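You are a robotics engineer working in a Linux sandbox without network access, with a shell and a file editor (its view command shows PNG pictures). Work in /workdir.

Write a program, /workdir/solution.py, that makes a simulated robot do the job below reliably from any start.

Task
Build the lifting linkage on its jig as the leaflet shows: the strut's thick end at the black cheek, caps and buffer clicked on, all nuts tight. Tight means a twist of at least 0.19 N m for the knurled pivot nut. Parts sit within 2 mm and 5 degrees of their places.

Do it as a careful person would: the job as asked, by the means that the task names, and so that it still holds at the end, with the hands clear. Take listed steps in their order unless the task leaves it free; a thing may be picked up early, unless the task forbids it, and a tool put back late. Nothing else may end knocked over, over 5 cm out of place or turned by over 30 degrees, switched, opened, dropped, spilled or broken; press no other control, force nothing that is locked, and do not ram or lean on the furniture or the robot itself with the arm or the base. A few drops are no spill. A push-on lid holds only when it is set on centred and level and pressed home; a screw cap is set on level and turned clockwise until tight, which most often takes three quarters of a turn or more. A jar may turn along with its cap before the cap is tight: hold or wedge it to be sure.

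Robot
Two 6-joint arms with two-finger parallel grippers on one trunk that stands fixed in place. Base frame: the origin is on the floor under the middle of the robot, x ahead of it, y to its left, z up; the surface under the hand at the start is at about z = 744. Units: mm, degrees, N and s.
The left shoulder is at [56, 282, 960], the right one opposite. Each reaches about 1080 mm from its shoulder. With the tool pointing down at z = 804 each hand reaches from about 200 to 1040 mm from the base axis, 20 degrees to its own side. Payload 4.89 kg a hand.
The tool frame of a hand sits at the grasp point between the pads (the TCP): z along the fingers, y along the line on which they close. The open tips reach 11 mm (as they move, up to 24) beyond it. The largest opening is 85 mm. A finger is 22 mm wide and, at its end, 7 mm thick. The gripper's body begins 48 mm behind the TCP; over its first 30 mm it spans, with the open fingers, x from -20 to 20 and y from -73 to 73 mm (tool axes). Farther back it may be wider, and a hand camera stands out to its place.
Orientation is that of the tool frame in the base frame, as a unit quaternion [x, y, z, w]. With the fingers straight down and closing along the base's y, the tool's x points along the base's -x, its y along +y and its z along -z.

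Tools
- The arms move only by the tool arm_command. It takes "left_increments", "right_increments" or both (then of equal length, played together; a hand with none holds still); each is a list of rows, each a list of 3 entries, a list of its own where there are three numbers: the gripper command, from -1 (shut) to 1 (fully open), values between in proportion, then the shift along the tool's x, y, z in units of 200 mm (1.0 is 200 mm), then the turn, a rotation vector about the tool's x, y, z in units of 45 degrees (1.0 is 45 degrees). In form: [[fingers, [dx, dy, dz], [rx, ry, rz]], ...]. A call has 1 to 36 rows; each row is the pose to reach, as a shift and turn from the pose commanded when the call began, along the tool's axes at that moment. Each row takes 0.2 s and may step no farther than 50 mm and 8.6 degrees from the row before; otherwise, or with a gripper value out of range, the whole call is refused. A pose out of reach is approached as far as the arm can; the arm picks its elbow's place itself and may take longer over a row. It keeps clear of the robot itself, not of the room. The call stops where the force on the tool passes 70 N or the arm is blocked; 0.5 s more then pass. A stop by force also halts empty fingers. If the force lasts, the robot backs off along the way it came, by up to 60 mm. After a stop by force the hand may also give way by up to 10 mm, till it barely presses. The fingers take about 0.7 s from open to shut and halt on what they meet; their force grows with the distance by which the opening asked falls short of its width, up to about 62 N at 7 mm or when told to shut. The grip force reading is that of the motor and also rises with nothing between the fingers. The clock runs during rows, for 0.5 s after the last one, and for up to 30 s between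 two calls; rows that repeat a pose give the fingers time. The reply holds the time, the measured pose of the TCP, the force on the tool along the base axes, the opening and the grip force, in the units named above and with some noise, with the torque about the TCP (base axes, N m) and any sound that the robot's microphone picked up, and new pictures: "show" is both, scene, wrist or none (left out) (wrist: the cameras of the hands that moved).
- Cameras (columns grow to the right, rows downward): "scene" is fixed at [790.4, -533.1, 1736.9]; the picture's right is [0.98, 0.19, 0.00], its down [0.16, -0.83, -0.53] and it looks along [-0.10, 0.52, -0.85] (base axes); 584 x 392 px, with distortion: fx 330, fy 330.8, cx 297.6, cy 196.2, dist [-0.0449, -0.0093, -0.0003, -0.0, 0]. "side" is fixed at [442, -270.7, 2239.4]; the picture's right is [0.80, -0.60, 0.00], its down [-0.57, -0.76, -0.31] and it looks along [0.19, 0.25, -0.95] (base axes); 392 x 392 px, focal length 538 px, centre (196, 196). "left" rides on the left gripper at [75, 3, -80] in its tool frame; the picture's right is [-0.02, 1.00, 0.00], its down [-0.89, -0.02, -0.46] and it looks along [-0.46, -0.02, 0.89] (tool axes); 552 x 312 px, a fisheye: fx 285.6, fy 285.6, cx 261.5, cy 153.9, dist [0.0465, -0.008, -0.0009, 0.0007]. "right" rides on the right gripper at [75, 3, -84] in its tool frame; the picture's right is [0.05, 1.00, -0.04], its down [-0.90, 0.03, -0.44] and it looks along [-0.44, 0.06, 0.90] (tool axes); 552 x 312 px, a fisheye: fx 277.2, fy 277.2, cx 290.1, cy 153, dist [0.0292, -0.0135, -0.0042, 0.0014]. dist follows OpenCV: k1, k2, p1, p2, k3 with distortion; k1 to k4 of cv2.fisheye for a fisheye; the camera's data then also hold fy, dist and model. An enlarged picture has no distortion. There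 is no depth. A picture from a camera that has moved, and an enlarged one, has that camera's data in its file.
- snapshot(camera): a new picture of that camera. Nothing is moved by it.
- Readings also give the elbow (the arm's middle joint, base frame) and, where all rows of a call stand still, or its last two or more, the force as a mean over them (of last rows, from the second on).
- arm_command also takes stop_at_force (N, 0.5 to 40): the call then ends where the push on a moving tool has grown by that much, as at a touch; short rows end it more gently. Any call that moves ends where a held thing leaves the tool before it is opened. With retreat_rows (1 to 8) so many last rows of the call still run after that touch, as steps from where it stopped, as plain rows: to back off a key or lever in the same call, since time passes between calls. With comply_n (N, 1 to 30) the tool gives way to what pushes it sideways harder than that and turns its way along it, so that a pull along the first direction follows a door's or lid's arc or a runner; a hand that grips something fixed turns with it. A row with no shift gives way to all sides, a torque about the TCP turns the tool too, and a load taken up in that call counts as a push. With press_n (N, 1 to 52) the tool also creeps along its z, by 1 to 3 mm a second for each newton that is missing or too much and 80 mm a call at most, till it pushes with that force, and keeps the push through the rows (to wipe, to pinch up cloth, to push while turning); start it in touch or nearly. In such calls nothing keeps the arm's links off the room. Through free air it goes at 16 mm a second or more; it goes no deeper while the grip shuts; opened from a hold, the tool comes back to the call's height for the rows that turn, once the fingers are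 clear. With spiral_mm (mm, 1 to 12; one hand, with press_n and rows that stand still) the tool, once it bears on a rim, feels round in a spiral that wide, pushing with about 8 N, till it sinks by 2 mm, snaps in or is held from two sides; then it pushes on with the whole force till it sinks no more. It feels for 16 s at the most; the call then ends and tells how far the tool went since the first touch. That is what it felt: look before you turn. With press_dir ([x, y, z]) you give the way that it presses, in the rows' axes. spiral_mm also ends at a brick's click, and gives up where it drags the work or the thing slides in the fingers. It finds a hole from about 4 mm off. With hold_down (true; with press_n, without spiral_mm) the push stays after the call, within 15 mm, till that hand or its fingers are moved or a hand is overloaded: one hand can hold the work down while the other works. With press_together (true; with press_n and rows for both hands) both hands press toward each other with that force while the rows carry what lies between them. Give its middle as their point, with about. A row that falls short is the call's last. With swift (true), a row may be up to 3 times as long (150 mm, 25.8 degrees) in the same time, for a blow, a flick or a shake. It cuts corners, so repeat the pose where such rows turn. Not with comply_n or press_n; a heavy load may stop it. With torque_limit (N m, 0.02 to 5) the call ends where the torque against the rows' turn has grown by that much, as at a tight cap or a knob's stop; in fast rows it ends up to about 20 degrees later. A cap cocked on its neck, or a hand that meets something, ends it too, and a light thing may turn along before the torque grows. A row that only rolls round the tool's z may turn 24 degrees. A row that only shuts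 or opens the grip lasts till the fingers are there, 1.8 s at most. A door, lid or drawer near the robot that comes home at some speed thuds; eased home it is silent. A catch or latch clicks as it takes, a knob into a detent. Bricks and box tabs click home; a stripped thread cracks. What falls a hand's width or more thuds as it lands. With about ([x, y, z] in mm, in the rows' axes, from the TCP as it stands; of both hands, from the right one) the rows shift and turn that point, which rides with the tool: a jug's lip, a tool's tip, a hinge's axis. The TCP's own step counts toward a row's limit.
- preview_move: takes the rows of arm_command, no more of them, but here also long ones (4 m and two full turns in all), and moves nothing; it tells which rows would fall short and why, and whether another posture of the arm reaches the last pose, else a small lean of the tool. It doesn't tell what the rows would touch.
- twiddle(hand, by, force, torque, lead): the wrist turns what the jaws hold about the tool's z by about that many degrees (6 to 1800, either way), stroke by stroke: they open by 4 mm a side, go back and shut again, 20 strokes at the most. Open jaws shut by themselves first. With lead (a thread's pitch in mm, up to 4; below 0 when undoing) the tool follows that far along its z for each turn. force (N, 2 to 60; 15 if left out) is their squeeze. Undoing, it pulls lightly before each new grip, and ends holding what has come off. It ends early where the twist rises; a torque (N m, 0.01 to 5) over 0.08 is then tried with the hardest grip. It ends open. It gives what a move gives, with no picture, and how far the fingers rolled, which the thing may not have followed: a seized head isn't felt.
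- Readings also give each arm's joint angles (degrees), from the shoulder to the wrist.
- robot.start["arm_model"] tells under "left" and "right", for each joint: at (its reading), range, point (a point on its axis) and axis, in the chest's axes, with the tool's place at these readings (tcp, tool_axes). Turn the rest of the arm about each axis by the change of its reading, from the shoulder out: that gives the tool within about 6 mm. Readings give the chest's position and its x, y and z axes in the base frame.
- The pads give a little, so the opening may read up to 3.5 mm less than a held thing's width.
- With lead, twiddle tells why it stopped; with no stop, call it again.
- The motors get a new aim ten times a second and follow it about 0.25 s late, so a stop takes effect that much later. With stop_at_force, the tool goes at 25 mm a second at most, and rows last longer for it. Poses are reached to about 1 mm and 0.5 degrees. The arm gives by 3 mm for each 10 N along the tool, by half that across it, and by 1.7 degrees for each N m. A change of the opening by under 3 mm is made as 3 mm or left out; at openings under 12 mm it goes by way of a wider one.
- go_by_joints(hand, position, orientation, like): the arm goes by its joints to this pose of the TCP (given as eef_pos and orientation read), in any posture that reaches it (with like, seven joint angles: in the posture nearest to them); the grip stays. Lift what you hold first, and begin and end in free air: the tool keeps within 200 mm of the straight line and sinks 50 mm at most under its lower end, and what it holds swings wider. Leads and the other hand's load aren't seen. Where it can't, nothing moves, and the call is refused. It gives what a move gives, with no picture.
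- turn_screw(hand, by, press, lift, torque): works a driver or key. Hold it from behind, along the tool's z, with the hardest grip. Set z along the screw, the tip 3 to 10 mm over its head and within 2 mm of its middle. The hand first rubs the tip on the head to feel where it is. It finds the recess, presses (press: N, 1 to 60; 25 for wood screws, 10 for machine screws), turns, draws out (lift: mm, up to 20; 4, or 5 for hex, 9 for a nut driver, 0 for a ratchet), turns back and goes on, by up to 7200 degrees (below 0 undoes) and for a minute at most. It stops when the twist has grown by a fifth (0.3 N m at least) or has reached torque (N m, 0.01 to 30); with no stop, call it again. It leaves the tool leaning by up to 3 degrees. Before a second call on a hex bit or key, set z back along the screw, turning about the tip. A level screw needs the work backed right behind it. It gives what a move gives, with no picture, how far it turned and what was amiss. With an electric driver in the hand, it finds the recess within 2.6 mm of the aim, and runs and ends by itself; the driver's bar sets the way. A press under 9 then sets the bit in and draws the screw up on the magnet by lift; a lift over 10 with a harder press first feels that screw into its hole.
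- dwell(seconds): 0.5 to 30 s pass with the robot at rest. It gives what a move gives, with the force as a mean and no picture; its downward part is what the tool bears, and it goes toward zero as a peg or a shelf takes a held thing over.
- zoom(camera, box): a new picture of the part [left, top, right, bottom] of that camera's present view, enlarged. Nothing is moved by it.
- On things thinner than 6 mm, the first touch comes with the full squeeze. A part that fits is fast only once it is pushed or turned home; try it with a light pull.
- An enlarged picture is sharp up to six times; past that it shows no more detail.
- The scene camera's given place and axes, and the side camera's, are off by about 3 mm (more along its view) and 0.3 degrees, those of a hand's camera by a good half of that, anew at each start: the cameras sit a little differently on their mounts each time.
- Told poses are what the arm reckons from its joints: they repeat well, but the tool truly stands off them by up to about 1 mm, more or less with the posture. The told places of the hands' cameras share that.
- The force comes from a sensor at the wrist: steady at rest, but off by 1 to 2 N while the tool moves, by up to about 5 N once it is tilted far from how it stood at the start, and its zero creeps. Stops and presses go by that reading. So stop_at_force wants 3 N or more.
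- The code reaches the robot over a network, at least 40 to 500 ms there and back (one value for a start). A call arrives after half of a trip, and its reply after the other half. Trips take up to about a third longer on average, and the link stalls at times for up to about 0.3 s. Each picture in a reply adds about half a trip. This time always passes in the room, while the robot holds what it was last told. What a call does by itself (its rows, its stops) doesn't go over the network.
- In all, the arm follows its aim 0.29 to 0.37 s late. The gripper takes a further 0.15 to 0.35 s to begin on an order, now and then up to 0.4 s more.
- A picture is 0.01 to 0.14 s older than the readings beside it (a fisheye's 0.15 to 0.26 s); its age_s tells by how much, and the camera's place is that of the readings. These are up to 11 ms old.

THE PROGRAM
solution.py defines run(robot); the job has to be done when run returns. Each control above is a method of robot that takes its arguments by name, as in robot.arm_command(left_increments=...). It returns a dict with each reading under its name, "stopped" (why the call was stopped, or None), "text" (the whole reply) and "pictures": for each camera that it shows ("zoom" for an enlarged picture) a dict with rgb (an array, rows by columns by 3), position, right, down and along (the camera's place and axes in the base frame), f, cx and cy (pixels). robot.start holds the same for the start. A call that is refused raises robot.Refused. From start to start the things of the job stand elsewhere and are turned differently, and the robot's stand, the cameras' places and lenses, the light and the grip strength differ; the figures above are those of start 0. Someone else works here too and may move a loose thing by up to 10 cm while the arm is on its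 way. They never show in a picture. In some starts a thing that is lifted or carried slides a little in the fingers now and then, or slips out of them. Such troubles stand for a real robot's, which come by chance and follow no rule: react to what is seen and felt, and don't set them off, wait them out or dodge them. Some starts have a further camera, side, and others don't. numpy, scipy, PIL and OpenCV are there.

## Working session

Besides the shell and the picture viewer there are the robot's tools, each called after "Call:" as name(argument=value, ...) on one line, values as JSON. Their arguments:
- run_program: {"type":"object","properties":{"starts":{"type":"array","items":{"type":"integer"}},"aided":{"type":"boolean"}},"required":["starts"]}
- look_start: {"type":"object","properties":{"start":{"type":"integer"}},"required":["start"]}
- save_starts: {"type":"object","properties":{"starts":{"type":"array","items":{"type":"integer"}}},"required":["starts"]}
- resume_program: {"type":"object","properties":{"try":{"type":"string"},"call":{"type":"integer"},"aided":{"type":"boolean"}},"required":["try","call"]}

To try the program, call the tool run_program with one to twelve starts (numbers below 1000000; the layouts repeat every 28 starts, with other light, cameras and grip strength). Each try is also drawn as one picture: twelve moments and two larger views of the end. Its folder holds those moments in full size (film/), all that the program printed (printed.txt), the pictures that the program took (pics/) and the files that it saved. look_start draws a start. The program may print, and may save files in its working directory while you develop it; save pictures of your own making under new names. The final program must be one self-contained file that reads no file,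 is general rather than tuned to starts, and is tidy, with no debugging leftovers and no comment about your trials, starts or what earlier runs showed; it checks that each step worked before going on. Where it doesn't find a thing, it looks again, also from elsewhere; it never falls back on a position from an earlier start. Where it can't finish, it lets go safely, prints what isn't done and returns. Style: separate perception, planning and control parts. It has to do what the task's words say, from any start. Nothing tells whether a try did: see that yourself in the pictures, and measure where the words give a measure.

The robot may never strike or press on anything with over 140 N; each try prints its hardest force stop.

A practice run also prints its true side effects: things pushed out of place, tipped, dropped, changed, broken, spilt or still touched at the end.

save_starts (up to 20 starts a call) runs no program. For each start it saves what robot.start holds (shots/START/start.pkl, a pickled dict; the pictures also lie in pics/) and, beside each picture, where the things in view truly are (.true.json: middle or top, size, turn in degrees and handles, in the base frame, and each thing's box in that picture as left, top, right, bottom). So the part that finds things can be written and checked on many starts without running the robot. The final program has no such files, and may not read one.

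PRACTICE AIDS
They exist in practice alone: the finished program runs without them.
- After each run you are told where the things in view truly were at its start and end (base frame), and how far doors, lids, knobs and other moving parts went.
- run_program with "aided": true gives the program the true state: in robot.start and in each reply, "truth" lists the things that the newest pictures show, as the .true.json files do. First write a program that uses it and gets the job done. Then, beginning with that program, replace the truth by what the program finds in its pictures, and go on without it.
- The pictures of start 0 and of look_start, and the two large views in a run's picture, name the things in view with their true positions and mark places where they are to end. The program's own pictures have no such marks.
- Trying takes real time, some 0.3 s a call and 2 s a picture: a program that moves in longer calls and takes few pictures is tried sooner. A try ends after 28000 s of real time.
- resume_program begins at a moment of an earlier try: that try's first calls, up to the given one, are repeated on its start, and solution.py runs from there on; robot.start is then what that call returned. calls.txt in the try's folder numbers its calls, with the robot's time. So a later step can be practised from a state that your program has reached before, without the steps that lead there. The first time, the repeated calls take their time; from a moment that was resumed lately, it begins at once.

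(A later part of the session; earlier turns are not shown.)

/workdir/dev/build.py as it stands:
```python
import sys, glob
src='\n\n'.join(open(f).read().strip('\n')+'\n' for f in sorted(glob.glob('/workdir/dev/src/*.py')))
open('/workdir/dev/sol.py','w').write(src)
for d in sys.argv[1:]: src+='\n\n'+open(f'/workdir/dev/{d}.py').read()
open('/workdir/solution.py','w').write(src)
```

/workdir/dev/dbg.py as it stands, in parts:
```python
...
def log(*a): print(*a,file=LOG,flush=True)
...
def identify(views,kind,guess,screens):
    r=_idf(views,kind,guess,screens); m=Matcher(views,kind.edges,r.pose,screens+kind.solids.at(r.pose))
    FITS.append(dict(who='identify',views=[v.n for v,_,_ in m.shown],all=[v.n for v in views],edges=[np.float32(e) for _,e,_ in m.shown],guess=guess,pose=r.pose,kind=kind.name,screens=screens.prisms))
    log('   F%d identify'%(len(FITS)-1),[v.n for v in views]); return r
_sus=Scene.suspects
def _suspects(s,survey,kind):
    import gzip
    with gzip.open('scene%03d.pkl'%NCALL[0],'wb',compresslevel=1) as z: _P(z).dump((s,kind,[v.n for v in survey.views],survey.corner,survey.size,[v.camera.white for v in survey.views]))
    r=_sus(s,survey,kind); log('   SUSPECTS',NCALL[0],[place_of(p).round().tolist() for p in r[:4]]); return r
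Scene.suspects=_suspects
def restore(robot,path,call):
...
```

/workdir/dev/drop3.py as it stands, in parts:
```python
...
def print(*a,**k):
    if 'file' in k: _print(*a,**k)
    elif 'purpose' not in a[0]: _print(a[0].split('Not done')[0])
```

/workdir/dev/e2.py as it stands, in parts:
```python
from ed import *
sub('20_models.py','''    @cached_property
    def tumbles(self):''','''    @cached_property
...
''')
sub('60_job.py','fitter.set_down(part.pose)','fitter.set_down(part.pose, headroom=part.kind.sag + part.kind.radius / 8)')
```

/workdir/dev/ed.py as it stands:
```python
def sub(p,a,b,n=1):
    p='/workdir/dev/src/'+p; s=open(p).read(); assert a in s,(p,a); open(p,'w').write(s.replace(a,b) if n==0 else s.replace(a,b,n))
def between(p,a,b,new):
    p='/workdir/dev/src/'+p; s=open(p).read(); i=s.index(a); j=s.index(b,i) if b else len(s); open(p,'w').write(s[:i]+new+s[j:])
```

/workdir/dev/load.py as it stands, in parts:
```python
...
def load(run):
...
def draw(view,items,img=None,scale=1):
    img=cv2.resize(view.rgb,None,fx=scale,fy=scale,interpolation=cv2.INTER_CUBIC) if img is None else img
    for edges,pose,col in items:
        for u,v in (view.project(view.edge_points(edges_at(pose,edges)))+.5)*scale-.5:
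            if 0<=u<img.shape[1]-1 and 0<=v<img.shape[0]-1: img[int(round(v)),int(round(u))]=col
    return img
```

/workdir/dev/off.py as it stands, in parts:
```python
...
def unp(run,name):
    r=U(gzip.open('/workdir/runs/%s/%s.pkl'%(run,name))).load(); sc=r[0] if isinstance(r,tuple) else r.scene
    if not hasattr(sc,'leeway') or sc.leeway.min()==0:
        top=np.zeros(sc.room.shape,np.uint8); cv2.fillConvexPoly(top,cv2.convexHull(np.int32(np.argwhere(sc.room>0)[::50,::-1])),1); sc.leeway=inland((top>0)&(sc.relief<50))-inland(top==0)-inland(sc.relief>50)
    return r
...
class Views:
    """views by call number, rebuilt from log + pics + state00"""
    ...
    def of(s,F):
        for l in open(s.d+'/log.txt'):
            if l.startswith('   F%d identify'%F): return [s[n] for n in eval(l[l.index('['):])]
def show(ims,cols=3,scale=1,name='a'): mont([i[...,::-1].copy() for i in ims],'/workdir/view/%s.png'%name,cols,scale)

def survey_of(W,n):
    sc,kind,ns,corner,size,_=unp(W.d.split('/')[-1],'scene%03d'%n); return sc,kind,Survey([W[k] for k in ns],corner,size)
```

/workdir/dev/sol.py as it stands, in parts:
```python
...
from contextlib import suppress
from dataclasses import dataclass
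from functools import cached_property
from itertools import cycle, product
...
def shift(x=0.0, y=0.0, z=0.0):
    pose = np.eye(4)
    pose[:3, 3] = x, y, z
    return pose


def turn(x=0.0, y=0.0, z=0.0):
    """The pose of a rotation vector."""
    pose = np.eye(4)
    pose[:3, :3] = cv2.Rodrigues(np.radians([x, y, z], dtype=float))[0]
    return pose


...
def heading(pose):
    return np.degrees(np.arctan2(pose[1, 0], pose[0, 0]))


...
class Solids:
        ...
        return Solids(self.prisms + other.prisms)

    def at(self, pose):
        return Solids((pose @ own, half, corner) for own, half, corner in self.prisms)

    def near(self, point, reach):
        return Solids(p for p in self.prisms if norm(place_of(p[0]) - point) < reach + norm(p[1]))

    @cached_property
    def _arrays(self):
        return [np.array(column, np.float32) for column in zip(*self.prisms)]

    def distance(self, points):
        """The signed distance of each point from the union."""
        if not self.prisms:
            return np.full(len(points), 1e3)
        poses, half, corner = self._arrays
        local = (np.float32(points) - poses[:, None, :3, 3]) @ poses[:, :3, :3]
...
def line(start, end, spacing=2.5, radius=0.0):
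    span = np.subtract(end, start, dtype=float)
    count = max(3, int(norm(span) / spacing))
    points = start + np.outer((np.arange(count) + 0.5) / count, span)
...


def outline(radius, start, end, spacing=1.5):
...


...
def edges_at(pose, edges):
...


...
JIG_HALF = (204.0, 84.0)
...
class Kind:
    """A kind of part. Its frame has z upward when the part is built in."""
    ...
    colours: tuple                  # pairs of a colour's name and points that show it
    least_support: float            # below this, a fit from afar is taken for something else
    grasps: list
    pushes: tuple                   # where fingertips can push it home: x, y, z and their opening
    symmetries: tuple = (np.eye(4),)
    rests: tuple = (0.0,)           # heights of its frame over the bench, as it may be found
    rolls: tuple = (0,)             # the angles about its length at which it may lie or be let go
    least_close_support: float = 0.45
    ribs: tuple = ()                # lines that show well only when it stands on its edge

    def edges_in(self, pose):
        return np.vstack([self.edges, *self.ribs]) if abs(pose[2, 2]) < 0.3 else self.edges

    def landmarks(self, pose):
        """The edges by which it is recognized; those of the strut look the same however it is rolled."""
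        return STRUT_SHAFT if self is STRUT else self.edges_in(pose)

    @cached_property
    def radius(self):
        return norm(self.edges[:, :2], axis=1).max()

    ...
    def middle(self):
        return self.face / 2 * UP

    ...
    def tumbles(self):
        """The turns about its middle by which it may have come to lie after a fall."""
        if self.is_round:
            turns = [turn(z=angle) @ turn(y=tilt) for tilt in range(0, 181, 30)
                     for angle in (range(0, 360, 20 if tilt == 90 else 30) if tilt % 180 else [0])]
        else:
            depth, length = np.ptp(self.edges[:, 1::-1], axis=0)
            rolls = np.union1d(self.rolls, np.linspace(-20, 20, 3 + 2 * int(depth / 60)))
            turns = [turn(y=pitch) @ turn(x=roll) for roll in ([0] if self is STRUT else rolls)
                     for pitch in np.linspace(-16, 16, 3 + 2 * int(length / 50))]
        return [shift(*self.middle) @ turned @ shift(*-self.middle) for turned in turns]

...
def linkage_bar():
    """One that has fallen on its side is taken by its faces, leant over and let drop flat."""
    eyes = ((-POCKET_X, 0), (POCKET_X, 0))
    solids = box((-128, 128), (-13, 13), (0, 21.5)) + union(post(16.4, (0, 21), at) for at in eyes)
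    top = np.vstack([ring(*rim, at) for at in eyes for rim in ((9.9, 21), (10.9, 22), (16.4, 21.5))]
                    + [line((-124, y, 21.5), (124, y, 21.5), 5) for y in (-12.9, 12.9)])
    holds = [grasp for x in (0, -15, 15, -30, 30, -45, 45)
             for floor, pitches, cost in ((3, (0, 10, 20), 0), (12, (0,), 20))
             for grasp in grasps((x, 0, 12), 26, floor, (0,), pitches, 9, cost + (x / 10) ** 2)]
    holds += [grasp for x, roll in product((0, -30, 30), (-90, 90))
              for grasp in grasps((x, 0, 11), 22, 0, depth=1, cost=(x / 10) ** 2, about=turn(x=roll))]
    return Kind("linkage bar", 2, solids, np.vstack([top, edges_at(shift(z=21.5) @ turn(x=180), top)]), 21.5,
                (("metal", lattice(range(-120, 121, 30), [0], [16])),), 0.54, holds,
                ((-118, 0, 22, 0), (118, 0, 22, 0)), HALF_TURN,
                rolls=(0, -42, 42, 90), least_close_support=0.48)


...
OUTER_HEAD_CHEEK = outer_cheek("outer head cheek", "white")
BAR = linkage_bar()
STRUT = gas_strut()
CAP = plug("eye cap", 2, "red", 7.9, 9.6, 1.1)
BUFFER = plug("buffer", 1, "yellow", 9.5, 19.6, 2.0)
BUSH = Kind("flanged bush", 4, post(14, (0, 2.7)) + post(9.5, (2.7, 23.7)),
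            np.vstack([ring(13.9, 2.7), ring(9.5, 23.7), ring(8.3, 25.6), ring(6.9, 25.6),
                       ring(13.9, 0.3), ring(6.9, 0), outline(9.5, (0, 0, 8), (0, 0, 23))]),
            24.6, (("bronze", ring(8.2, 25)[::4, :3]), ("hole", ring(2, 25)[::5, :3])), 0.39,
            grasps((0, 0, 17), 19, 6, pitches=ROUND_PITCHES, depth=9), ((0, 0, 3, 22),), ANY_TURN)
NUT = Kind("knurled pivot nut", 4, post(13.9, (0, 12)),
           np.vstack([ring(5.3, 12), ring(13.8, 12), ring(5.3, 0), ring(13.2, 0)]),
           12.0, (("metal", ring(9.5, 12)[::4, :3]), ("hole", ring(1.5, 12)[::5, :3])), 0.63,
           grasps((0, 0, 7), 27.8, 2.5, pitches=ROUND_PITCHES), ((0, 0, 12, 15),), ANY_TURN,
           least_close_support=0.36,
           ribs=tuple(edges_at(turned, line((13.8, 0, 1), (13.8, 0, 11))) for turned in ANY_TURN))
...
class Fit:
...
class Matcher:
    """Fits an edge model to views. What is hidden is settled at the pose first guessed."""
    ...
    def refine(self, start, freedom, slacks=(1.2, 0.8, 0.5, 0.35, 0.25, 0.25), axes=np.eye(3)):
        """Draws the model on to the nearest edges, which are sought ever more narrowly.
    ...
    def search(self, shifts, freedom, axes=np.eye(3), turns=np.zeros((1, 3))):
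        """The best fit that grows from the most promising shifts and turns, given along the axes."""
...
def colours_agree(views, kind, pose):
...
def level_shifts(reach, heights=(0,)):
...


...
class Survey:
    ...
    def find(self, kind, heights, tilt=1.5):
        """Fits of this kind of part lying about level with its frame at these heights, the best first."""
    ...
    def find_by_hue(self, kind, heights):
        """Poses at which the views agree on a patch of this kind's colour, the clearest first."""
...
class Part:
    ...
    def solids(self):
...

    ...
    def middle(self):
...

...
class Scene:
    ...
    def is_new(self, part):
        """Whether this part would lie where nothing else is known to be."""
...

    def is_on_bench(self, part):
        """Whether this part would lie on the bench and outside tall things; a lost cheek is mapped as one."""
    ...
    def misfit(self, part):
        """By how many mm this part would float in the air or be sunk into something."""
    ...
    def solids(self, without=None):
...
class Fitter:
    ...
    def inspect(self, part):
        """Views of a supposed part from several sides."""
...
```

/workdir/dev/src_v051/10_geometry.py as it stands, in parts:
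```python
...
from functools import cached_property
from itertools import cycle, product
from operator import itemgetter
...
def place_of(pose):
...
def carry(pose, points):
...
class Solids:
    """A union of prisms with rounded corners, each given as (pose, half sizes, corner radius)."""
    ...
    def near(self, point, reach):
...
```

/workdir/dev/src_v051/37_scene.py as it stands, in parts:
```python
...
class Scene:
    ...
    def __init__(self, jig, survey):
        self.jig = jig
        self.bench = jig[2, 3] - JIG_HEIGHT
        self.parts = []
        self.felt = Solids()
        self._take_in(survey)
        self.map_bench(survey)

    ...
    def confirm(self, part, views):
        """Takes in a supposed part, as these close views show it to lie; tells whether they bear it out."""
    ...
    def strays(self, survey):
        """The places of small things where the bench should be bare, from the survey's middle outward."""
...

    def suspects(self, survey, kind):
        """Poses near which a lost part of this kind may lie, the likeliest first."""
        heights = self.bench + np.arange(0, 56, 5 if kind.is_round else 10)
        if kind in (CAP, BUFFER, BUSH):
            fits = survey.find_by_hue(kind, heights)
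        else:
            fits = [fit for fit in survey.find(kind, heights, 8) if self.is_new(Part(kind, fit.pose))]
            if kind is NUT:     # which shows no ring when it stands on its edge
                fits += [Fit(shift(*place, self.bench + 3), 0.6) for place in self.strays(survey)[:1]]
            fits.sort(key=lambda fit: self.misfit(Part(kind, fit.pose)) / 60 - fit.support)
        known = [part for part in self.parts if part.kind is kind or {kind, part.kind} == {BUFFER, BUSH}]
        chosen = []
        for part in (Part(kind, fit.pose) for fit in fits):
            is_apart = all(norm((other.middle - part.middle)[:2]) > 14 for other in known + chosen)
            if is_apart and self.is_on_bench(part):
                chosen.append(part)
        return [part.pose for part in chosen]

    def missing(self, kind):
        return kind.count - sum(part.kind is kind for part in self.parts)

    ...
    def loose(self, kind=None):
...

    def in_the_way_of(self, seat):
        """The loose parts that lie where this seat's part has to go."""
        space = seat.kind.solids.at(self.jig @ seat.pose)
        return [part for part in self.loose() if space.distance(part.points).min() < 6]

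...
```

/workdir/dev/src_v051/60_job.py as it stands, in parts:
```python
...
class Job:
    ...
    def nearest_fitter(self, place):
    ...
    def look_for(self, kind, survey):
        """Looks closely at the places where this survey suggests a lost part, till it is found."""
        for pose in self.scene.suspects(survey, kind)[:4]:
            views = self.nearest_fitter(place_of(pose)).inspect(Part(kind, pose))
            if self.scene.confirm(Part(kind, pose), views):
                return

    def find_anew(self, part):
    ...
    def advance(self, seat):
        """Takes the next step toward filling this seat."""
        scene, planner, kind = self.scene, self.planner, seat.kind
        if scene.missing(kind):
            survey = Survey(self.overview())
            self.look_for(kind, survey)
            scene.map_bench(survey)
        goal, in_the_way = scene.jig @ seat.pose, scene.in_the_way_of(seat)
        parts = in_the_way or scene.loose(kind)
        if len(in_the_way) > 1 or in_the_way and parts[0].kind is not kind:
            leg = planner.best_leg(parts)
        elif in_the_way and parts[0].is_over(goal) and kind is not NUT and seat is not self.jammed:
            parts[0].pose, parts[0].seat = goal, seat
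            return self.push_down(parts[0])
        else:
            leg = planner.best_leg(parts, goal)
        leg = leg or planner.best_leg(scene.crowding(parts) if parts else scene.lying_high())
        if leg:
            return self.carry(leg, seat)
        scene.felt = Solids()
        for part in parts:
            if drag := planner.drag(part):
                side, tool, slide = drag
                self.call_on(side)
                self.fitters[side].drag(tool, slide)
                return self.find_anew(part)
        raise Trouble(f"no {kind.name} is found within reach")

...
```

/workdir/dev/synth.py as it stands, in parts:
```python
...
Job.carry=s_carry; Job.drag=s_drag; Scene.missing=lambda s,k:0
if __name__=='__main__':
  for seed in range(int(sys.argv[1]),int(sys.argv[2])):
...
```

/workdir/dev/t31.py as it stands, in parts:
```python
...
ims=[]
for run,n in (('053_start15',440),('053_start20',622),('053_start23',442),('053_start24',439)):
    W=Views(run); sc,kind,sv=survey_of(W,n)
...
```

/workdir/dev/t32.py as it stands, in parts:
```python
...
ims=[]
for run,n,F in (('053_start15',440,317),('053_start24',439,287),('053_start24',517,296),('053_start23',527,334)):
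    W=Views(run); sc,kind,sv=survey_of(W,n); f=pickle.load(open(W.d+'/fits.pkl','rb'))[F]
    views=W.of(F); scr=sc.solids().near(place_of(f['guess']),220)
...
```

```bash
cd /workdir/dev && cat ed.py && python3 - <<'E'
from ed import *
sub('10_geometry','from dataclasses import dataclass\n','from dataclasses import dataclass, replace\n')
sub('20_models','''    ribs: tuple = ()                # lines that show well only when it stands on its edge

    def edges_in(self, pose):
        return np.vstack([self.edges, *self.ribs]) if abs(pose[2, 2]) < 0.3 else self.edges
''','''    ribs: tuple = ()                # lines that show well only when it lies on its side

    def edges_in(self, pose):
        is_on_side = abs(pose[2, 2]) < (0.3 if self.is_round else 0.8)
        return np.vstack([self.edges, *self.ribs]) if is_on_side else self.edges
''')
sub('20_models','''    return Kind("linkage bar", 2,''','''    ribs = [outline(16.4, (*at, 1), (*at, 21), 1) for at in eyes]
    ribs += [line((x, y, 1), (x, y, 21), 1) for x, y in product((-130, 130), (-13.2, 13.2))]
    ribs += [line((-128, y, z), (128, y, z), 4) for y, z in product((-12.9, 12.9), (0.2, 21.3))]
    return Kind("linkage bar", 2,''')
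sub('20_models','''rolls=(0, -42, 42, 90), least_close_support=0.48)''','''rolls=(0, -42, 42, 90), least_close_support=0.48, ribs=tuple(ribs))''')
sub('20_models','''BAR = linkage_bar()
''','''BAR = linkage_bar()
BAR_ON_ITS_SIDE = BAR.rolled(90)
''')
sub('20_models','''    @cached_property
    def radius(self):''','''    def rolled(self, angle):
        """The shape that it has when turned about its length."""
        pose = shift(*self.middle) @ turn(x=angle) @ shift(*-self.middle)
        return replace(self, solids=self.solids.at(pose), edges=edges_at(pose, self.edges_in(pose)))

    @cached_property
    def radius(self):''')
sub('20_models','''            rolls = np.union1d(self.rolls, np.linspace(-20, 20, 3 + 2 * int(depth / 60)))
            turns = [turn(y=pitch) @ turn(x=roll) for roll in ([0] if self is STRUT else rolls)
''','''            rolls = ([0] if self is STRUT else range(-72, 91, 18) if self is BAR
                     else np.linspace(-20, 20, 3 + 2 * int(depth / 60)))
            turns = [turn(y=pitch) @ turn(x=roll) for roll in rolls
''')
E
python3 build.py; cat > t34.py <<'E'
from off import *
CASES=[('053_start15',440,317,(778,-140,792)),('053_start20',622,None,(581,131,747)),('053_start24',410,282,(802,56,775)),('053_start24',439,287,(802,56,775)),('053_start24',468,287,(802,56,775)),('053_start24',517,296,(802,56,775)),('053_start26',412,313,(756,109,784)),('042_start69',683,248,(626,-173,753)),('053_start23',442,334,(824,172,802)),('053_start23',413,314,(815,174,779)),('053_start26',383,303,(695,141,784)),('053_start9',432,313,(731,-51,773)),('053_start24',381,271,(792,59,781))]
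if __name__=='__main__':
  for run,n,F,true in CASES[int(sys.argv[1])::2]:
    W=Views(run); sc,kind,sv=survey_of(W,n); t=time.time(); print(run,n,true)
    for shape in (BAR,BAR_ON_ITS_SIDE):
        fits=sv.find(shape,sc.bench+np.arange(0,56,10),8); seen=[]
        for f in fits:
            p=Part(shape,f.pose); d=p.middle-true
            if any(norm((p.middle-q)[:2])<14 for q in seen): continue
            ok=sc.is_new(p) and sc.is_on_bench(p)
            if norm(d)<30 or ok and len(seen)<3:
                print('   ','side' if shape is not BAR else 'flat','TRUE' if norm(d)<30 else '    ','%.2f n%d mis %.1f'%(f.support,f.seen,sc.misfit(p)),ok,(d@turn(z=heading(f.pose))[:3,:3]).round() if norm(d)<30 else p.middle.round(),round(heading(f.pose)))
                seen.append(p.middle)
    print('   t %.0f'%(time.time()-t),flush=True)
E
(python3 t34.py 0 > o0.txt 2>&1 & python3 t34.py 1 > o1.txt 2>&1; wait; cat o0.txt o1.txt)
```

```text
def sub(p,a,b,n=1):
    p='/workdir/dev/src/'+p; s=open(p).read(); assert a in s,(p,a); open(p,'w').write(s.replace(a,b) if n==0 else s.replace(a,b,n))
def between(p,a,b,new):
    p='/workdir/dev/src/'+p; s=open(p).read(); i=s.index(a); j=s.index(b,i) if b else len(s); open(p,'w').write(s[:i]+new+s[j:])
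053_start15 440 (778, -140, 792)
Traceback (most recent call last):
  File "/workdir/dev/t34.py", line 6, in <module>
    for shape in (BAR,BAR_ON_ITS_SIDE):
                      ^^^^^^^^^^^^^^^
NameError: name 'BAR_ON_ITS_SIDE' is not defined
053_start20 622 (581, 131, 747)
Traceback (most recent call last):
  File "/workdir/dev/t34.py", line 6, in <module>
    for shape in (BAR,BAR_ON_ITS_SIDE):
                      ^^^^^^^^^^^^^^^
NameError: name 'BAR_ON_ITS_SIDE' is not definedTraceback (most recent call last):
  File "<stdin>", line 2, in <module>
  File "/workdir/dev/ed.py", line 2, in sub
    p='/workdir/dev/src/'+p; s=open(p).read(); assert a in s,(p,a); open(p,'w').write(s.replace(a,b) if n==0 else s.replace(a,b,n))
                               ~~~~^^^
FileNotFoundError: [Errno 2] No such file or directory: '/workdir/dev/src/10_geometry'
```

```bash
cd /workdir/dev && python3 - <<'E'
from ed import *
sub('10_geometry.py','from dataclasses import dataclass\n','from dataclasses import dataclass, replace\n')
M='20_models.py'
sub(M,'''    ribs: tuple = ()                # lines that show well only when it stands on its edge

    def edges_in(self, pose):
        return np.vstack([self.edges, *self.ribs]) if abs(pose[2, 2]) < 0.3 else self.edges
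''','''    ribs: tuple = ()                # lines that show well only when it lies on its side

    def edges_in(self, pose):
        is_on_side = abs(pose[2, 2]) < (0.3 if self.is_round else 0.8)
        return np.vstack([self.edges, *self.ribs]) if is_on_side else self.edges
''')
sub(M,'''    return Kind("linkage bar", 2,''','''    ribs = [outline(16.4, (*at, 1), (*at, 21), 1) for at in eyes]
    ribs += [line((x, y, 1), (x, y, 21), 1) for x, y in product((-130, 130), (-13.2, 13.2))]
    ribs += [line((-128, y, z), (128, y, z), 4) for y, z in product((-12.9, 12.9), (0.2, 21.3))]
    return Kind("linkage bar", 2,''')
sub(M,'''rolls=(0, -42, 42, 90), least_close_support=0.48)''','''rolls=(0, -42, 42, 90), least_close_support=0.48, ribs=tuple(ribs))''')
sub(M,'''BAR = linkage_bar()
''','''BAR = linkage_bar()
BAR_ON_ITS_SIDE = BAR.rolled(90)
''')
sub(M,'''    @cached_property
    def radius(self):''','''    def rolled(self, angle):
        """The shape that it has when turned about its length."""
        pose = shift(*self.middle) @ turn(x=angle) @ shift(*-self.middle)
        return replace(self, solids=self.solids.at(pose), edges=edges_at(pose, self.edges_in(pose)))

    @cached_property
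    def radius(self):''')
sub(M,'''            rolls = np.union1d(self.rolls, np.linspace(-20, 20, 3 + 2 * int(depth / 60)))
            turns = [turn(y=pitch) @ turn(x=roll) for roll in ([0] if self is STRUT else rolls)
''','''            rolls = ([0] if self is STRUT else range(-72, 91, 18) if self is BAR
                     else np.linspace(-20, 20, 3 + 2 * int(depth / 60)))
            turns = [turn(y=pitch) @ turn(x=roll) for roll in rolls
''')
E
python3 build.py; (python3 t34.py 0 > o0.txt 2>&1 & python3 t34.py 1 > o1.txt 2>&1; wait; cat o0.txt o1.txt)
```

```text
053_start15 440 (778, -140, 792)
    flat      0.46 n832 mis 1.1 True [ 554. -373.  755.] 86
    flat      0.45 n956 mis 4.9 True [ 723. -360.  759.] 109
    flat      0.45 n976 mis 4.5 True [ 687. -367.  753.] 94
    flat TRUE 0.38 n1298 mis 1.4 True [7. 4. 1.] 70
    flat TRUE 0.33 n1245 mis 3.6 True [-23.  12.  11.] 69
    flat TRUE 0.27 n1106 mis 4.1 True [26. 10.  9.] 69
    flat TRUE 0.27 n1281 mis 0.9 True [  9. -12.   1.] 78
    flat TRUE 0.27 n1283 mis 2.5 True [-20. -13.   4.] 80
    side      0.54 n2009 mis 4.8 True [ 711. -241.  764.] 80
    side      0.51 n2043 mis 6.0 True [ 723. -177.  760.] 81
    side      0.50 n2050 mis 4.7 True [ 714. -221.  764.] 80
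    side TRUE 0.48 n1978 mis 0.9 True [-1.  8.  6.] 71
    side TRUE 0.46 n1793 mis 1.6 True [22.  7.  7.] 71
    side TRUE 0.31 n2007 mis 6.9 True [-5. -8. 12.] 78
   t 13
053_start24 410 (802, 56, 775)
    flat      0.47 n483 mis 25.1 True [ 592. -187.  804.] 97
    flat      0.45 n729 mis 3.2 True [544. 182. 752.] 131
    flat      0.44 n518 mis 17.3 True [ 588. -168.  794.] 96
    flat TRUE 0.42 n1170 mis 3.1 True [ 0.  3. -4.] 110
    flat TRUE 0.35 n1216 mis 3.5 True [-19.   3.  -3.] 109
    flat TRUE 0.28 n1175 mis 2.2 True [24.  7.  4.] 110
    flat TRUE 0.28 n1165 mis 2.0 True [ 20. -21.  -4.] 99
    flat TRUE 0.24 n1148 mis 0.9 True [ -5. -15.  15.] 121
    side TRUE 0.62 n1876 mis 1.7 True [-4.  3. -3.] 110
    side TRUE 0.57 n1902 mis 5.2 True [-20.   3.  -3.] 110
    side      0.52 n2087 mis 5.0 True [686.  17. 758.] 96
   t 12
053_start24 468 (802, 56, 775)
    flat      0.47 n482 mis 28.5 True [ 591. -165.  803.] 97
    flat      0.46 n459 mis 23.1 True [ 593. -188.  803.] 97
    flat      0.46 n720 mis 2.4 True [547. 185. 752.] 129
    flat TRUE 0.42 n1219 mis 2.6 True [-0.  3. -5.] 110
    flat TRUE 0.35 n1246 mis 4.1 True [-19.   3.  -4.] 109
    flat TRUE 0.34 n1198 mis 5.0 True [ 13.  -4. -22.] 110
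    flat TRUE 0.32 n1306 mis 4.7 True [ 1. 26.  5.] 102
    flat TRUE 0.30 n1313 mis 5.8 True [-13.  12. -21.] 89
    flat TRUE 0.30 n1212 mis 1.7 True [24.  9.  5.] 110
    flat TRUE 0.29 n1206 mis 3.2 True [ 19. -21.  -5.] 99
    flat TRUE 0.24 n1187 mis 0.9 True [-21. -19.   6.] 108
    side TRUE 0.59 n1935 mis 6.2 True [-19.   3.  -2.] 110
    side TRUE 0.58 n1923 mis 3.7 True [ 6.  2. -5.] 110
    side      0.53 n2104 mis 5.0 True [686.  20. 762.] 96
    side TRUE 0.39 n1932 mis 7.1 True [25.  7.  8.] 110
   t 12
053_start26 412 (756, 109, 784)
    flat      0.48 n695 mis 3.5 True [ 576. -165.  751.] 92
    flat TRUE 0.38 n1304 mis 8.5 True [  8.  -2. -13.] 141
    flat      0.38 n707 mis 12.2 True [484. 211. 793.] 98
    flat TRUE 0.33 n1309 mis 6.5 True [26. -2. -2.] 138
    flat TRUE 0.30 n1260 mis 3.6 True [-23.   1.   6.] 141
    side TRUE 0.51 n2042 mis 4.6 True [  2.  -6. -12.] 142
    side      0.50 n1152 mis 3.2 True [477. 232. 782.] 97
    side      0.48 n2050 mis 5.0 True [659.  61. 760.] 97
    side TRUE 0.44 n2042 mis 8.3 True [-15.  -8. -24.] 142
    side TRUE 0.40 n2037 mis 2.8 True [18.  0.  6.] 141
   t 10
053_start23 442 (824, 172, 802)
    flat      0.58 n665 mis 3.5 True [989.  -7. 778.] 162
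    flat TRUE 0.57 n1304 mis 0.0 False [  1.  -1. -11.] 102
    flat      0.54 n719 mis 6.2 True [966. -49. 775.] 142
    flat TRUE 0.40 n1303 mis 0.0 False [  1.  17. -14.] 110
    flat TRUE 0.35 n1305 mis 0.0 True [-22.   1.  -3.] 101
    flat TRUE 0.29 n1303 mis 2.7 True [  5. -25.  -5.] 91
    side      0.57 n1925 mis 5.0 True [773. 131. 752.] 102
    side      0.56 n1888 mis 6.3 True [779. 102. 753.] 102
    side      0.55 n1833 mis 5.0 True [783.  86. 754.] 102
    side TRUE 0.40 n1968 mis 0.0 True [26. -1. -0.] 102
    side TRUE 0.40 n1987 mis 0.5 False [  2.  -4. -11.] 101
    side TRUE 0.40 n1996 mis 0.0 True [-19.  -0.  -1.] 102
    side TRUE 0.37 n1947 mis 5.6 False [-15.  17. -18.] 99
    side TRUE 0.36 n1948 mis 5.1 False [ -0.  18. -16.] 99
    side TRUE 0.30 n1949 mis 2.1 True [20. 21. -6.] 101
   t 14
053_start26 383 (695, 141, 784)
    flat TRUE 0.49 n1309 mis 11.1 True [-0.  1. 15.] 161
    flat      0.42 n761 mis 25.2 True [942.  22. 805.] 148
    flat      0.41 n1039 mis 23.8 True [825. 236. 805.] 90
    flat TRUE 0.34 n1319 mis 6.6 True [-22.   1. -12.] 162
    flat TRUE 0.32 n1311 mis 7.1 True [ -3. -18. -18.] 169
    flat TRUE 0.31 n1305 mis 2.0 True [23.  1.  3.] 161
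    side      0.59 n1377 mis 0.0 True [469. 252. 778.] 97
    side      0.57 n1490 mis 0.0 True [471. 234. 776.] 98
    side      0.57 n1325 mis 0.0 True [466. 276. 778.] 98
    side TRUE 0.41 n2064 mis 1.8 True [-9.  2.  5.] 162
    side TRUE 0.36 n2063 mis 2.1 True [22.  2.  6.] 162
   t 11
053_start24 381 (792, 59, 781)
    flat TRUE 0.83 n1201 mis 0.9 True [-1. -1. -1.] 104
    flat      0.45 n590 mis 0.0 True [ 580. -190.  759.] 96
    flat      0.41 n1281 mis 6.1 True [805.   7. 780.] 103
    flat TRUE 0.40 n1163 mis 4.9 True [ 12. -10. -21.] 103
    flat TRUE 0.34 n1296 mis 7.4 True [ 14.  12. -18.] 94
    flat TRUE 0.34 n1198 mis 7.4 True [ -2. -20. -12.] 97
    side      0.51 n2079 mis 1.5 True [684.  25. 772.] 96
    side TRUE 0.50 n1905 mis 4.2 True [ 2. -6. -6.] 103
    side      0.50 n2082 mis 5.0 True [688.  -1. 758.] 96
    side TRUE 0.49 n1936 mis 6.0 True [-23.  -5.  -2.] 103
    side TRUE 0.44 n1891 mis 0.2 True [24.  1.  4.] 103
    side TRUE 0.43 n1952 mis 3.8 True [-11.   7.  15.] 102
    side TRUE 0.32 n1817 mis 6.4 True [  4. -28.  -3.] 103
    side TRUE 0.29 n1826 mis 8.0 True [-19. -22.   5.] 102
   t 12
053_start20 622 (581, 131, 747)
    flat      0.45 n1114 mis 5.6 True [759.  61. 780.] 91
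    flat      0.42 n1058 mis 5.0 True [789.  53. 743.] 90
    flat TRUE 0.41 n1257 mis 7.3 True [-0. -2.  4.] 89
    flat TRUE 0.30 n1259 mis 6.3 True [20. -2.  3.] 88
    flat TRUE 0.26 n1258 mis 19.4 True [-24.   1.  14.] 89
    flat TRUE 0.23 n1261 mis 14.6 True [ -5. -16.  14.] 96
    flat TRUE 0.22 n1300 mis 3.6 True [ 2. 23. -5.] 62
    side TRUE 0.73 n2002 mis 0.3 True [ 1. -0.  0.] 89
    side TRUE 0.64 n1962 mis 0.1 True [-20.  -0.   0.] 89
    side TRUE 0.62 n1967 mis 0.6 True [18. -0.  1.] 89
   t 12
053_start24 439 (802, 56, 775)
    flat      0.48 n524 mis 4.6 True [ 579. -190.  752.] 96
    flat      0.46 n716 mis 3.4 True [547. 185. 752.] 129
    flat      0.45 n469 mis 24.4 True [ 593. -188.  803.] 97
    flat TRUE 0.42 n1231 mis 2.8 True [ 0.  3. -5.] 110
    flat TRUE 0.35 n1255 mis 4.4 True [-19.   3.  -4.] 109
    flat TRUE 0.33 n1306 mis 7.1 True [-1. 25.  7.] 103
    flat TRUE 0.31 n1229 mis 6.1 True [ -1. -18. -14.] 102
    flat TRUE 0.29 n1215 mis 3.0 True [ 19. -21.  -5.] 99
    flat TRUE 0.28 n1187 mis 8.1 True [ 27.  -2. -13.] 110
    flat TRUE 0.24 n1196 mis 1.3 True [-22. -19.   7.] 108
    side TRUE 0.63 n1941 mis 1.3 True [ 0.  2. -3.] 110
    side TRUE 0.58 n1939 mis 6.3 True [-19.   3.  -3.] 110
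    side      0.53 n2100 mis 5.0 True [685.  35. 758.] 96
    side TRUE 0.38 n1946 mis 7.1 True [25.  7.  8.] 110
   t 12
053_start24 517 (802, 56, 775)
    flat      0.40 n2351 mis 4.4 True [732. -24. 750.] 134
    flat TRUE 0.37 n1946 mis 6.3 True [ 1.  2. -4.] 109
    flat      0.36 n2179 mis 1.6 True [582. -53. 751.] 68
    flat TRUE 0.32 n1850 mis 5.3 True [-19.   5.  -1.] 110
    flat TRUE 0.29 n2058 mis 4.0 True [ -1. -17. -13.] 102
    side TRUE 0.44 n3028 mis 2.6 True [-0.  4. -2.] 110
    side      0.40 n3443 mis 20.5 True [641. 191. 801.] 91
    side      0.38 n3491 mis 20.8 True [641. 218. 801.] 91
    side TRUE 0.36 n2981 mis 5.9 True [-19.   5.  -1.] 110
    side TRUE 0.26 n2974 mis 2.3 True [22.  9. 12.] 109
   t 33
042_start69 683 (626, -173, 753)
    flat      0.44 n2175 mis 5.6 True [ 788. -217.  787.] 78
    flat      0.42 n1590 mis 4.2 True [ 497. -319.  747.] 86
    flat      0.39 n1253 mis 14.5 True [ 502. -295.  788.] 87
    flat TRUE 0.35 n2940 mis 1.0 True [ 1. -1. -5.] 75
    flat TRUE 0.25 n2992 mis 0.0 True [23. -3.  3.] 75
    side TRUE 0.61 n4599 mis 0.5 True [ 2. -0.  1.] 75
    side TRUE 0.50 n4556 mis 0.0 True [-20.  -0.   1.] 75
    side TRUE 0.49 n4833 mis 0.7 True [23.  0.  1.] 75
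   t 36
053_start23 413 (815, 174, 779)
    flat TRUE 0.64 n1304 mis 2.6 True [1. 2. 0.] 100
    flat      0.51 n697 mis 15.1 True [730. 436. 799.] 116
    flat      0.44 n860 mis 3.1 True [971.  -3. 758.] 163
    flat TRUE 0.36 n1309 mis 7.2 True [  1. -15. -10.] 93
    flat TRUE 0.35 n1301 mis 6.4 True [  1.  20. -19.] 108
    flat TRUE 0.34 n1305 mis 5.0 True [-22.   3.  -0.] 97
    flat TRUE 0.31 n1309 mis 8.0 True [  6. -28.  -1.] 86
    side      0.56 n2016 mis 4.8 True [776. 115. 754.] 102
    side      0.56 n2012 mis 4.9 True [773. 130. 755.] 102
    side      0.53 n1861 mis 5.0 True [782.  86. 760.] 102
    side TRUE 0.48 n1964 mis 3.0 True [  1. -22.   8.] 99
    side TRUE 0.48 n1948 mis 2.9 True [ 3.  3. -2.] 99
    side TRUE 0.46 n1949 mis 4.2 True [-21.   3.  -5.] 100
    side TRUE 0.43 n1950 mis 2.5 True [25.  4.  3.] 100
    side TRUE 0.33 n1976 mis 7.8 True [-11.  27.  -0.] 98
   t 12
053_start9 432 (731, -51, 773)
    flat TRUE 0.60 n1283 mis 2.5 True [0. 0. 9.] 167
    flat      0.49 n647 mis 4.6 True [577. 159. 778.] 89
    flat      0.47 n658 mis 5.4 True [ 582. -256.  749.] 85
    flat TRUE 0.39 n1180 mis 1.4 True [25.  0.  2.] 167
    flat TRUE 0.36 n1319 mis 8.4 True [-20.   1.  -7.] 167
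    flat TRUE 0.33 n1266 mis 8.2 True [ -2.  15. -17.] 161
    side      0.77 n781 mis 23.7 True [579. 215. 801.] 89
    side      0.70 n876 mis 1.1 True [553. 193. 775.] 90
    side      0.66 n939 mis 4.3 True [555. 157. 797.] 89
    side TRUE 0.48 n2062 mis 5.0 True [-2.  0.  3.] 168
    side TRUE 0.44 n1912 mis 4.4 True [23. -0.  1.] 168
    side TRUE 0.40 n2068 mis 1.5 True [-25.   0.   7.] 167
    side TRUE 0.35 n2003 mis 0.6 True [-24.   7. -10.] 88
    side TRUE 0.35 n2018 mis 4.9 True [ 18.   2. -22.] 88
   t 12
```

```bash
cd /workdir/dev && python3 - <<'E'
from ed import *
S='37_scene.py'
between(S,'    def suspects(self','    def missing(self','''    def _sightings(self, survey, kind):
        """Fits of a lost part of this kind, rated by how well they agree with the survey and the scene."""
        heights = self.bench + np.arange(0, 56, 5 if kind.is_round else 10)
        if kind in (CAP, BUFFER, BUSH):
            return survey.find_by_hue(kind, heights)
        found = [(Part(shape, fit.pose), fit.support)
                 for shape in ((BAR, BAR_ON_ITS_SIDE) if kind is BAR else (kind,))
                 for fit in survey.find(shape, heights, 8) if self.is_new(Part(shape, fit.pose))]
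        if kind is NUT:     # which shows no ring when it stands on its edge
            found += [(Part(NUT, shift(*place, self.bench + 3)), 0.6) for place in self.strays(survey)[:1]]
        return [Fit(part.pose, support - self.misfit(part) / 60) for part, support in found]

    def suspects(self, survey, kind):
        """Supposed parts of this kind, the likeliest first; each one that is given up makes its place less likely."""
        known = [part for part in self.parts if part.kind is kind or {kind, part.kind} == {BUFFER, BUSH}]
        ratings = {Part(kind, fit.pose): fit.support for fit in self._sightings(survey, kind)}
        tried = self.searched.setdefault(kind.name, [])

        def promise(part):
            return ratings[part] * 0.85 ** sum(norm(part.middle - place) < 10 + kind.radius / 2 for place in tried)

        while ratings:
            part = max(ratings, key=promise)
            del ratings[part]
            if all(norm((other.middle - part.middle)[:2]) > 14 for other in known) and self.is_on_bench(part):
                yield replace(part)
                known.append(part)
                tried.append(part.middle)

''')
sub(S,'''        self.felt = Solids()
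''','''        self.felt = Solids()            # where the fingers have met something unknown
        self.searched = {}              # for each kind, the places where it was looked for in vain
''')
sub(S,'''    def in_the_way_of(self''','''    def loose_on_jig(self, kind):
        return [part for part in self.loose(kind) if (abs(carry(inv(self.jig), part.middle)[:2]) < JIG_HALF).all()]

    def in_the_way_of(self''')
J='60_job.py'
sub(J,'''        for pose in self.scene.suspects(survey, kind)[:4]:
            views = self.nearest_fitter(place_of(pose)).inspect(Part(kind, pose))
            if self.scene.confirm(Part(kind, pose), views):
                return
''','''        for part in islice(self.scene.suspects(survey, kind), 4):
            if self.scene.confirm(part, self.nearest_fitter(part.middle).inspect(part)):
                return
''')
sub(J,'parts = in_the_way or scene.loose(kind)','parts = in_the_way or scene.loose_on_jig(kind) or scene.loose(kind)')
sub('10_geometry.py','from itertools import cycle, product','from itertools import cycle, islice, product')
s=open('dbg.py').read()
s=s.replace("""    r=_sus(s,survey,kind); log('   SUSPECTS',NCALL[0],[place_of(p).round().tolist() for p in r[:4]]); return r
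""","""    log('   SUSPECTS',NCALL[0])
    for p in _sus(s,survey,kind): log('    suspect',p.middle.round().tolist()); yield p
""")
open('dbg.py','w').write(s)
s=open('off.py').read()
s=s.replace("    if not hasattr(sc,'leeway')","    if not hasattr(sc,'searched'): sc.searched={}\n    if not hasattr(sc,'leeway')")
open('off.py','w').write(s)
E
python3 build.py; cat > t35.py <<'E'
from off import *
from t34 import CASES
CASES=CASES+[('053_start15',411,305,(700,-89,753)),('053_start20',503,349,(568,177,742)),('053_start24',567,306,(542,133,752)),('053_start26',449,323,(644,337,751)),('053_start26',506,344,(488,204,752)),('053_start9',401,304,(650,-22,748)),('053_start3',385,299,(729,149,750)),('050_start105',396,242,(869,-125,773)),('042_start73',561,230,(787,-119,781))]
for run,n,F,true in CASES[int(sys.argv[1])::2]:
    W=Views(run); sc,kind,sv=survey_of(W,n); t=time.time()
    S=list(islice(sc.suspects(sv,kind),12)); r=[i for i,p in enumerate(S) if norm((p.middle-true)*(1,1,.7))<16]
    print(run,n,true,'rank',r,'t %.0f'%(time.time()-t),end=' ')
    if r and F:
        t=time.time(); p=S[r[0]]; views=W.of(F); fit=identify(views,kind,p.pose,sc.solids().near(p.middle,220)); q=Part(kind,fit.pose)
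        print('sup %.2f'%fit.support,(q.middle-true).round(),fit.pose[2,:3],'col',colours_agree(views,kind,q.pose),'new',sc.is_new(q),'mis %.1f'%sc.misfit(q),'t %.0f'%(time.time()-t),end='')
    print(flush=True)
E
(python3 t35.py 0 > o0.txt 2>&1 & python3 t35.py 1 > o1.txt 2>&1; wait; cat o0.txt o1.txt)
```

```text
053_start15 440 (778, -140, 792) rank [0] t 13 sup 0.68 [-0.  1.  1.] [0.14 0.87 0.48] col True new True mis 0.4 t 11
053_start24 410 (802, 56, 775) rank [0] t 13 sup 0.67 [ 1.  1. -1.] [0.03 0.88 0.48] col True new True mis 0.8 t 11
053_start24 468 (802, 56, 775) rank [0] t 13 sup 0.67 [ 1.  1. -1.] [0.03 0.88 0.47] col True new True mis 0.8 t 11
053_start26 412 (756, 109, 784) rank [2] t 11 sup 0.71 [ 0. -0. -1.] [ 0.19 -0.96  0.19] col True new True mis 1.1 t 11
053_start23 442 (824, 172, 802) rank [] t 15 
053_start26 383 (695, 141, 784) rank [3] t 11 sup 0.77 [0. 0. 0.] [-0.21 -0.12  0.97] col True new True mis 0.4 t 10
053_start24 381 (792, 59, 781) rank [0] t 13 sup 0.74 [ 0. -0. -0.] [0.05 0.23 0.97] col True new True mis 0.5 t 10
053_start20 503 (568, 177, 742) rank [0] t 12 sup 0.66 [-0. -0. -0.] [-0.   -0.08  1.  ] col True new True mis 1.2 t 9
053_start26 449 (644, 337, 751) rank [0] t 13 sup 0.72 [-0. -0.  0.] [ 0.   -0.03  1.  ] col True new True mis 0.8 t 9
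053_start9 401 (650, -22, 748) rank [0] t 12 sup 0.66 [-0. -0. -0.] [-0.   -0.1   0.99] col True new True mis 1.5 t 10
050_start105 396 (869, -125, 773) rank [0] t 14 sup 0.78 [-0.  0.  0.] [ 0.02 -0.01  1.  ] col True new True mis 0.3 t 10
053_start20 622 (581, 131, 747) rank [0] t 12 
053_start24 439 (802, 56, 775) rank [0] t 13 sup 0.67 [ 1.  1. -1.] [0.03 0.88 0.48] col True new True mis 1.0 t 11
053_start24 517 (802, 56, 775) rank [0] t 34 sup 0.66 [ 1.  1. -0.] [0.04 0.88 0.47] col True new True mis 0.8 t 11
042_start69 683 (626, -173, 753) rank [0] t 37 sup 0.66 [-1. -0. -1.] [ 0.    0.99 -0.1 ] col True new True mis 2.6 t 11
053_start23 413 (815, 174, 779) rank [0] t 13 sup 0.73 [0. 0. 0.] [ 0.12 -0.31  0.94] col True new True mis 0.6 t 10
053_start9 432 (731, -51, 773) rank [1] t 14 sup 0.70 [0. 0. 0.] [-0.16 -0.07  0.98] col True new True mis 0.1 t 10
053_start15 411 (700, -89, 753) rank [0] t 13 sup 0.73 [ 0. -0.  0.] [-0.   -0.07  1.  ] col True new True mis 1.0 t 9
053_start24 567 (542, 133, 752) rank [0] t 13 sup 0.67 [ 0.  0. -0.] [-0.    0.02  1.  ] col True new True mis 0.5 t 9
053_start26 506 (488, 204, 752) rank [0] t 10 sup 0.75 [ 0. -0. -0.] [ 0.   -0.02  1.  ] col True new True mis 0.3 t 9
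053_start3 385 (729, 149, 750) rank [0] t 13 sup 0.70 [-0. -0. -0.] [-0.    0.03  1.  ] col True new True mis 0.2 t 10
042_start73 561 (787, -119, 781) rank [1] t 12 sup 0.74 [-0.  0.  0.] [0.02 0.02 1.  ] col True new True mis 1.1 t 10
```

```bash
cd /workdir/dev && cat > t36.py <<'E'
from off import *
W=Views('053_start24'); sc,kind,sv=survey_of(W,439); F=pickle.load(open(W.d+'/fits.pkl','rb'))
for f,ns in ((283,(431,432)),(288,(460,461))):
    part=Part(BAR,F[f]['guess']); views=[W[n] for n in ns]; axes=turn(z=heading(part.pose))[:3,:3]
    scr=sc.solids()+part.solids
    fit=Matcher(views,kind.edges_in(part.pose),part.pose,scr).search(level_shifts(6),(3,3,1.5,.5,.5,2),axes); pose=fit.pose
    for s in (scr,sc.solids()+BAR.solids.at(pose)):
        c=Matcher(views,kind.landmarks(pose),pose,s).refine(pose,(1,1,1,0,0,0)); print(fit.support,place_of(pose)-place_of(part.pose),c.support,c.seen)
E
python3 t36.py
```

```text
0.4705228849750534 [-0.11 -0.98 -1.39] 0.5289774770107616 416
0.4705228849750534 [-0.11 -0.98 -1.39] 0.4713437424018928 671
0.4573669140589338 [-0.17 -0.83 -1.39] 0.5214856055198012 411
0.4573669140589338 [-0.17 -0.83 -1.39] 0.4599039898664761 673
```

```bash
cd /workdir/dev && cat > t36.py <<'E'
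from off import *
W=Views('053_start24'); sc,kind,sv=survey_of(W,439); F=pickle.load(open(W.d+'/fits.pkl','rb'))
eyes=((-140,0),(140,0))
def ribs(r=16.4,jx=130,ly=13,lz=.75,fy=12):
    return dict(eye=np.vstack([outline(r, (*at, 1), (*at, 21), 1) for at in eyes]),
     junc=np.vstack([line((x, y, 1), (x, y, 21), 1) for x, y in product((-jx, jx), (-13.2, 13.2))]),
     side=np.vstack([line((-128, y, z), (128, y, z), 2.5) for y, z in product((-ly, ly), (lz, 21.5-lz))]),
     face=np.vstack([line((-128, y, z), (128, y, z), 5) for y, z in product((-fy, fy), (-.25, 21.75))]))
for f,ns in ((283,(431,432)),):
    part=Part(BAR,F[f]['guess']); views=[W[n] for n in ns]; axes=turn(z=heading(part.pose))[:3,:3]
    for kw in ({},dict(r=17),dict(r=16),dict(jx=129),dict(jx=131),dict(lz=1.2),dict(lz=.4),dict(fy=11.5)):
        R=ribs(**kw); E=np.vstack([BAR.edges,*R.values()]); scr=sc.solids()+part.solids
        pose=Matcher(views,E,part.pose,scr).search(level_shifts(6),(3,3,1.5,.5,.5,2),axes).pose; scr=sc.solids()+BAR.solids.at(pose)
        print(kw,place_of(pose)-place_of(part.pose),{k:'%.2f/%d'%(c.support,c.seen) for k,e in {**R,'own':BAR.edges,'all':E}.items() for c in [Matcher(views,e,pose,scr).refine(pose,np.zeros(6),(.25,))]})
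        if not kw: show([draw(v,[(e,pose,(255,0,255))],scale=2) for v,e,_ in Matcher(views,E,pose,scr).shown],2,.9)
E
python3 t36.py
```

```text
{} [-0.72 -1.02  0.7 ] {'eye': '0.62/40', 'junc': '0.12/40', 'side': '0.48/178', 'face': '0.24/132', 'own': '0.32/425', 'all': '0.35/815'}
{'r': 17} [-0.37 -1.36 -0.44] {'eye': '0.49/40', 'junc': '0.03/40', 'side': '0.40/178', 'face': '0.25/132', 'own': '0.35/425', 'all': '0.33/815'}
{'r': 16} [-0.79 -1.1   1.01] {'eye': '0.00/0', 'junc': '0.21/40', 'side': '0.50/178', 'face': '0.24/132', 'own': '0.31/425', 'all': '0.34/775'}
{'jx': 129} [-0.77 -1.    1.03] {'eye': '0.63/40', 'junc': '0.05/41', 'side': '0.51/177', 'face': '0.24/132', 'own': '0.32/425', 'all': '0.35/815'}
{'jx': 131} [-0.92 -1.03  1.69] {'eye': '0.62/40', 'junc': '0.35/40', 'side': '0.56/176', 'face': '0.23/132', 'own': '0.30/426', 'all': '0.37/814'}
{'lz': 1.2} [-1.   -2.48  0.8 ] {'eye': '0.27/40', 'junc': '0.23/40', 'side': '0.86/178', 'face': '0.20/133', 'own': '0.32/426', 'all': '0.41/817'}
{'lz': 0.4} [-0.3  -0.9  -0.38] {'eye': '0.67/40', 'junc': '0.19/40', 'side': '0.64/257', 'face': '0.29/133', 'own': '0.37/426', 'all': '0.44/896'}
{'fy': 11.5} [-0.82 -1.04  0.77] {'eye': '0.61/40', 'junc': '0.15/40', 'side': '0.45/178', 'face': '0.30/132', 'own': '0.31/425', 'all': '0.35/815'}
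```

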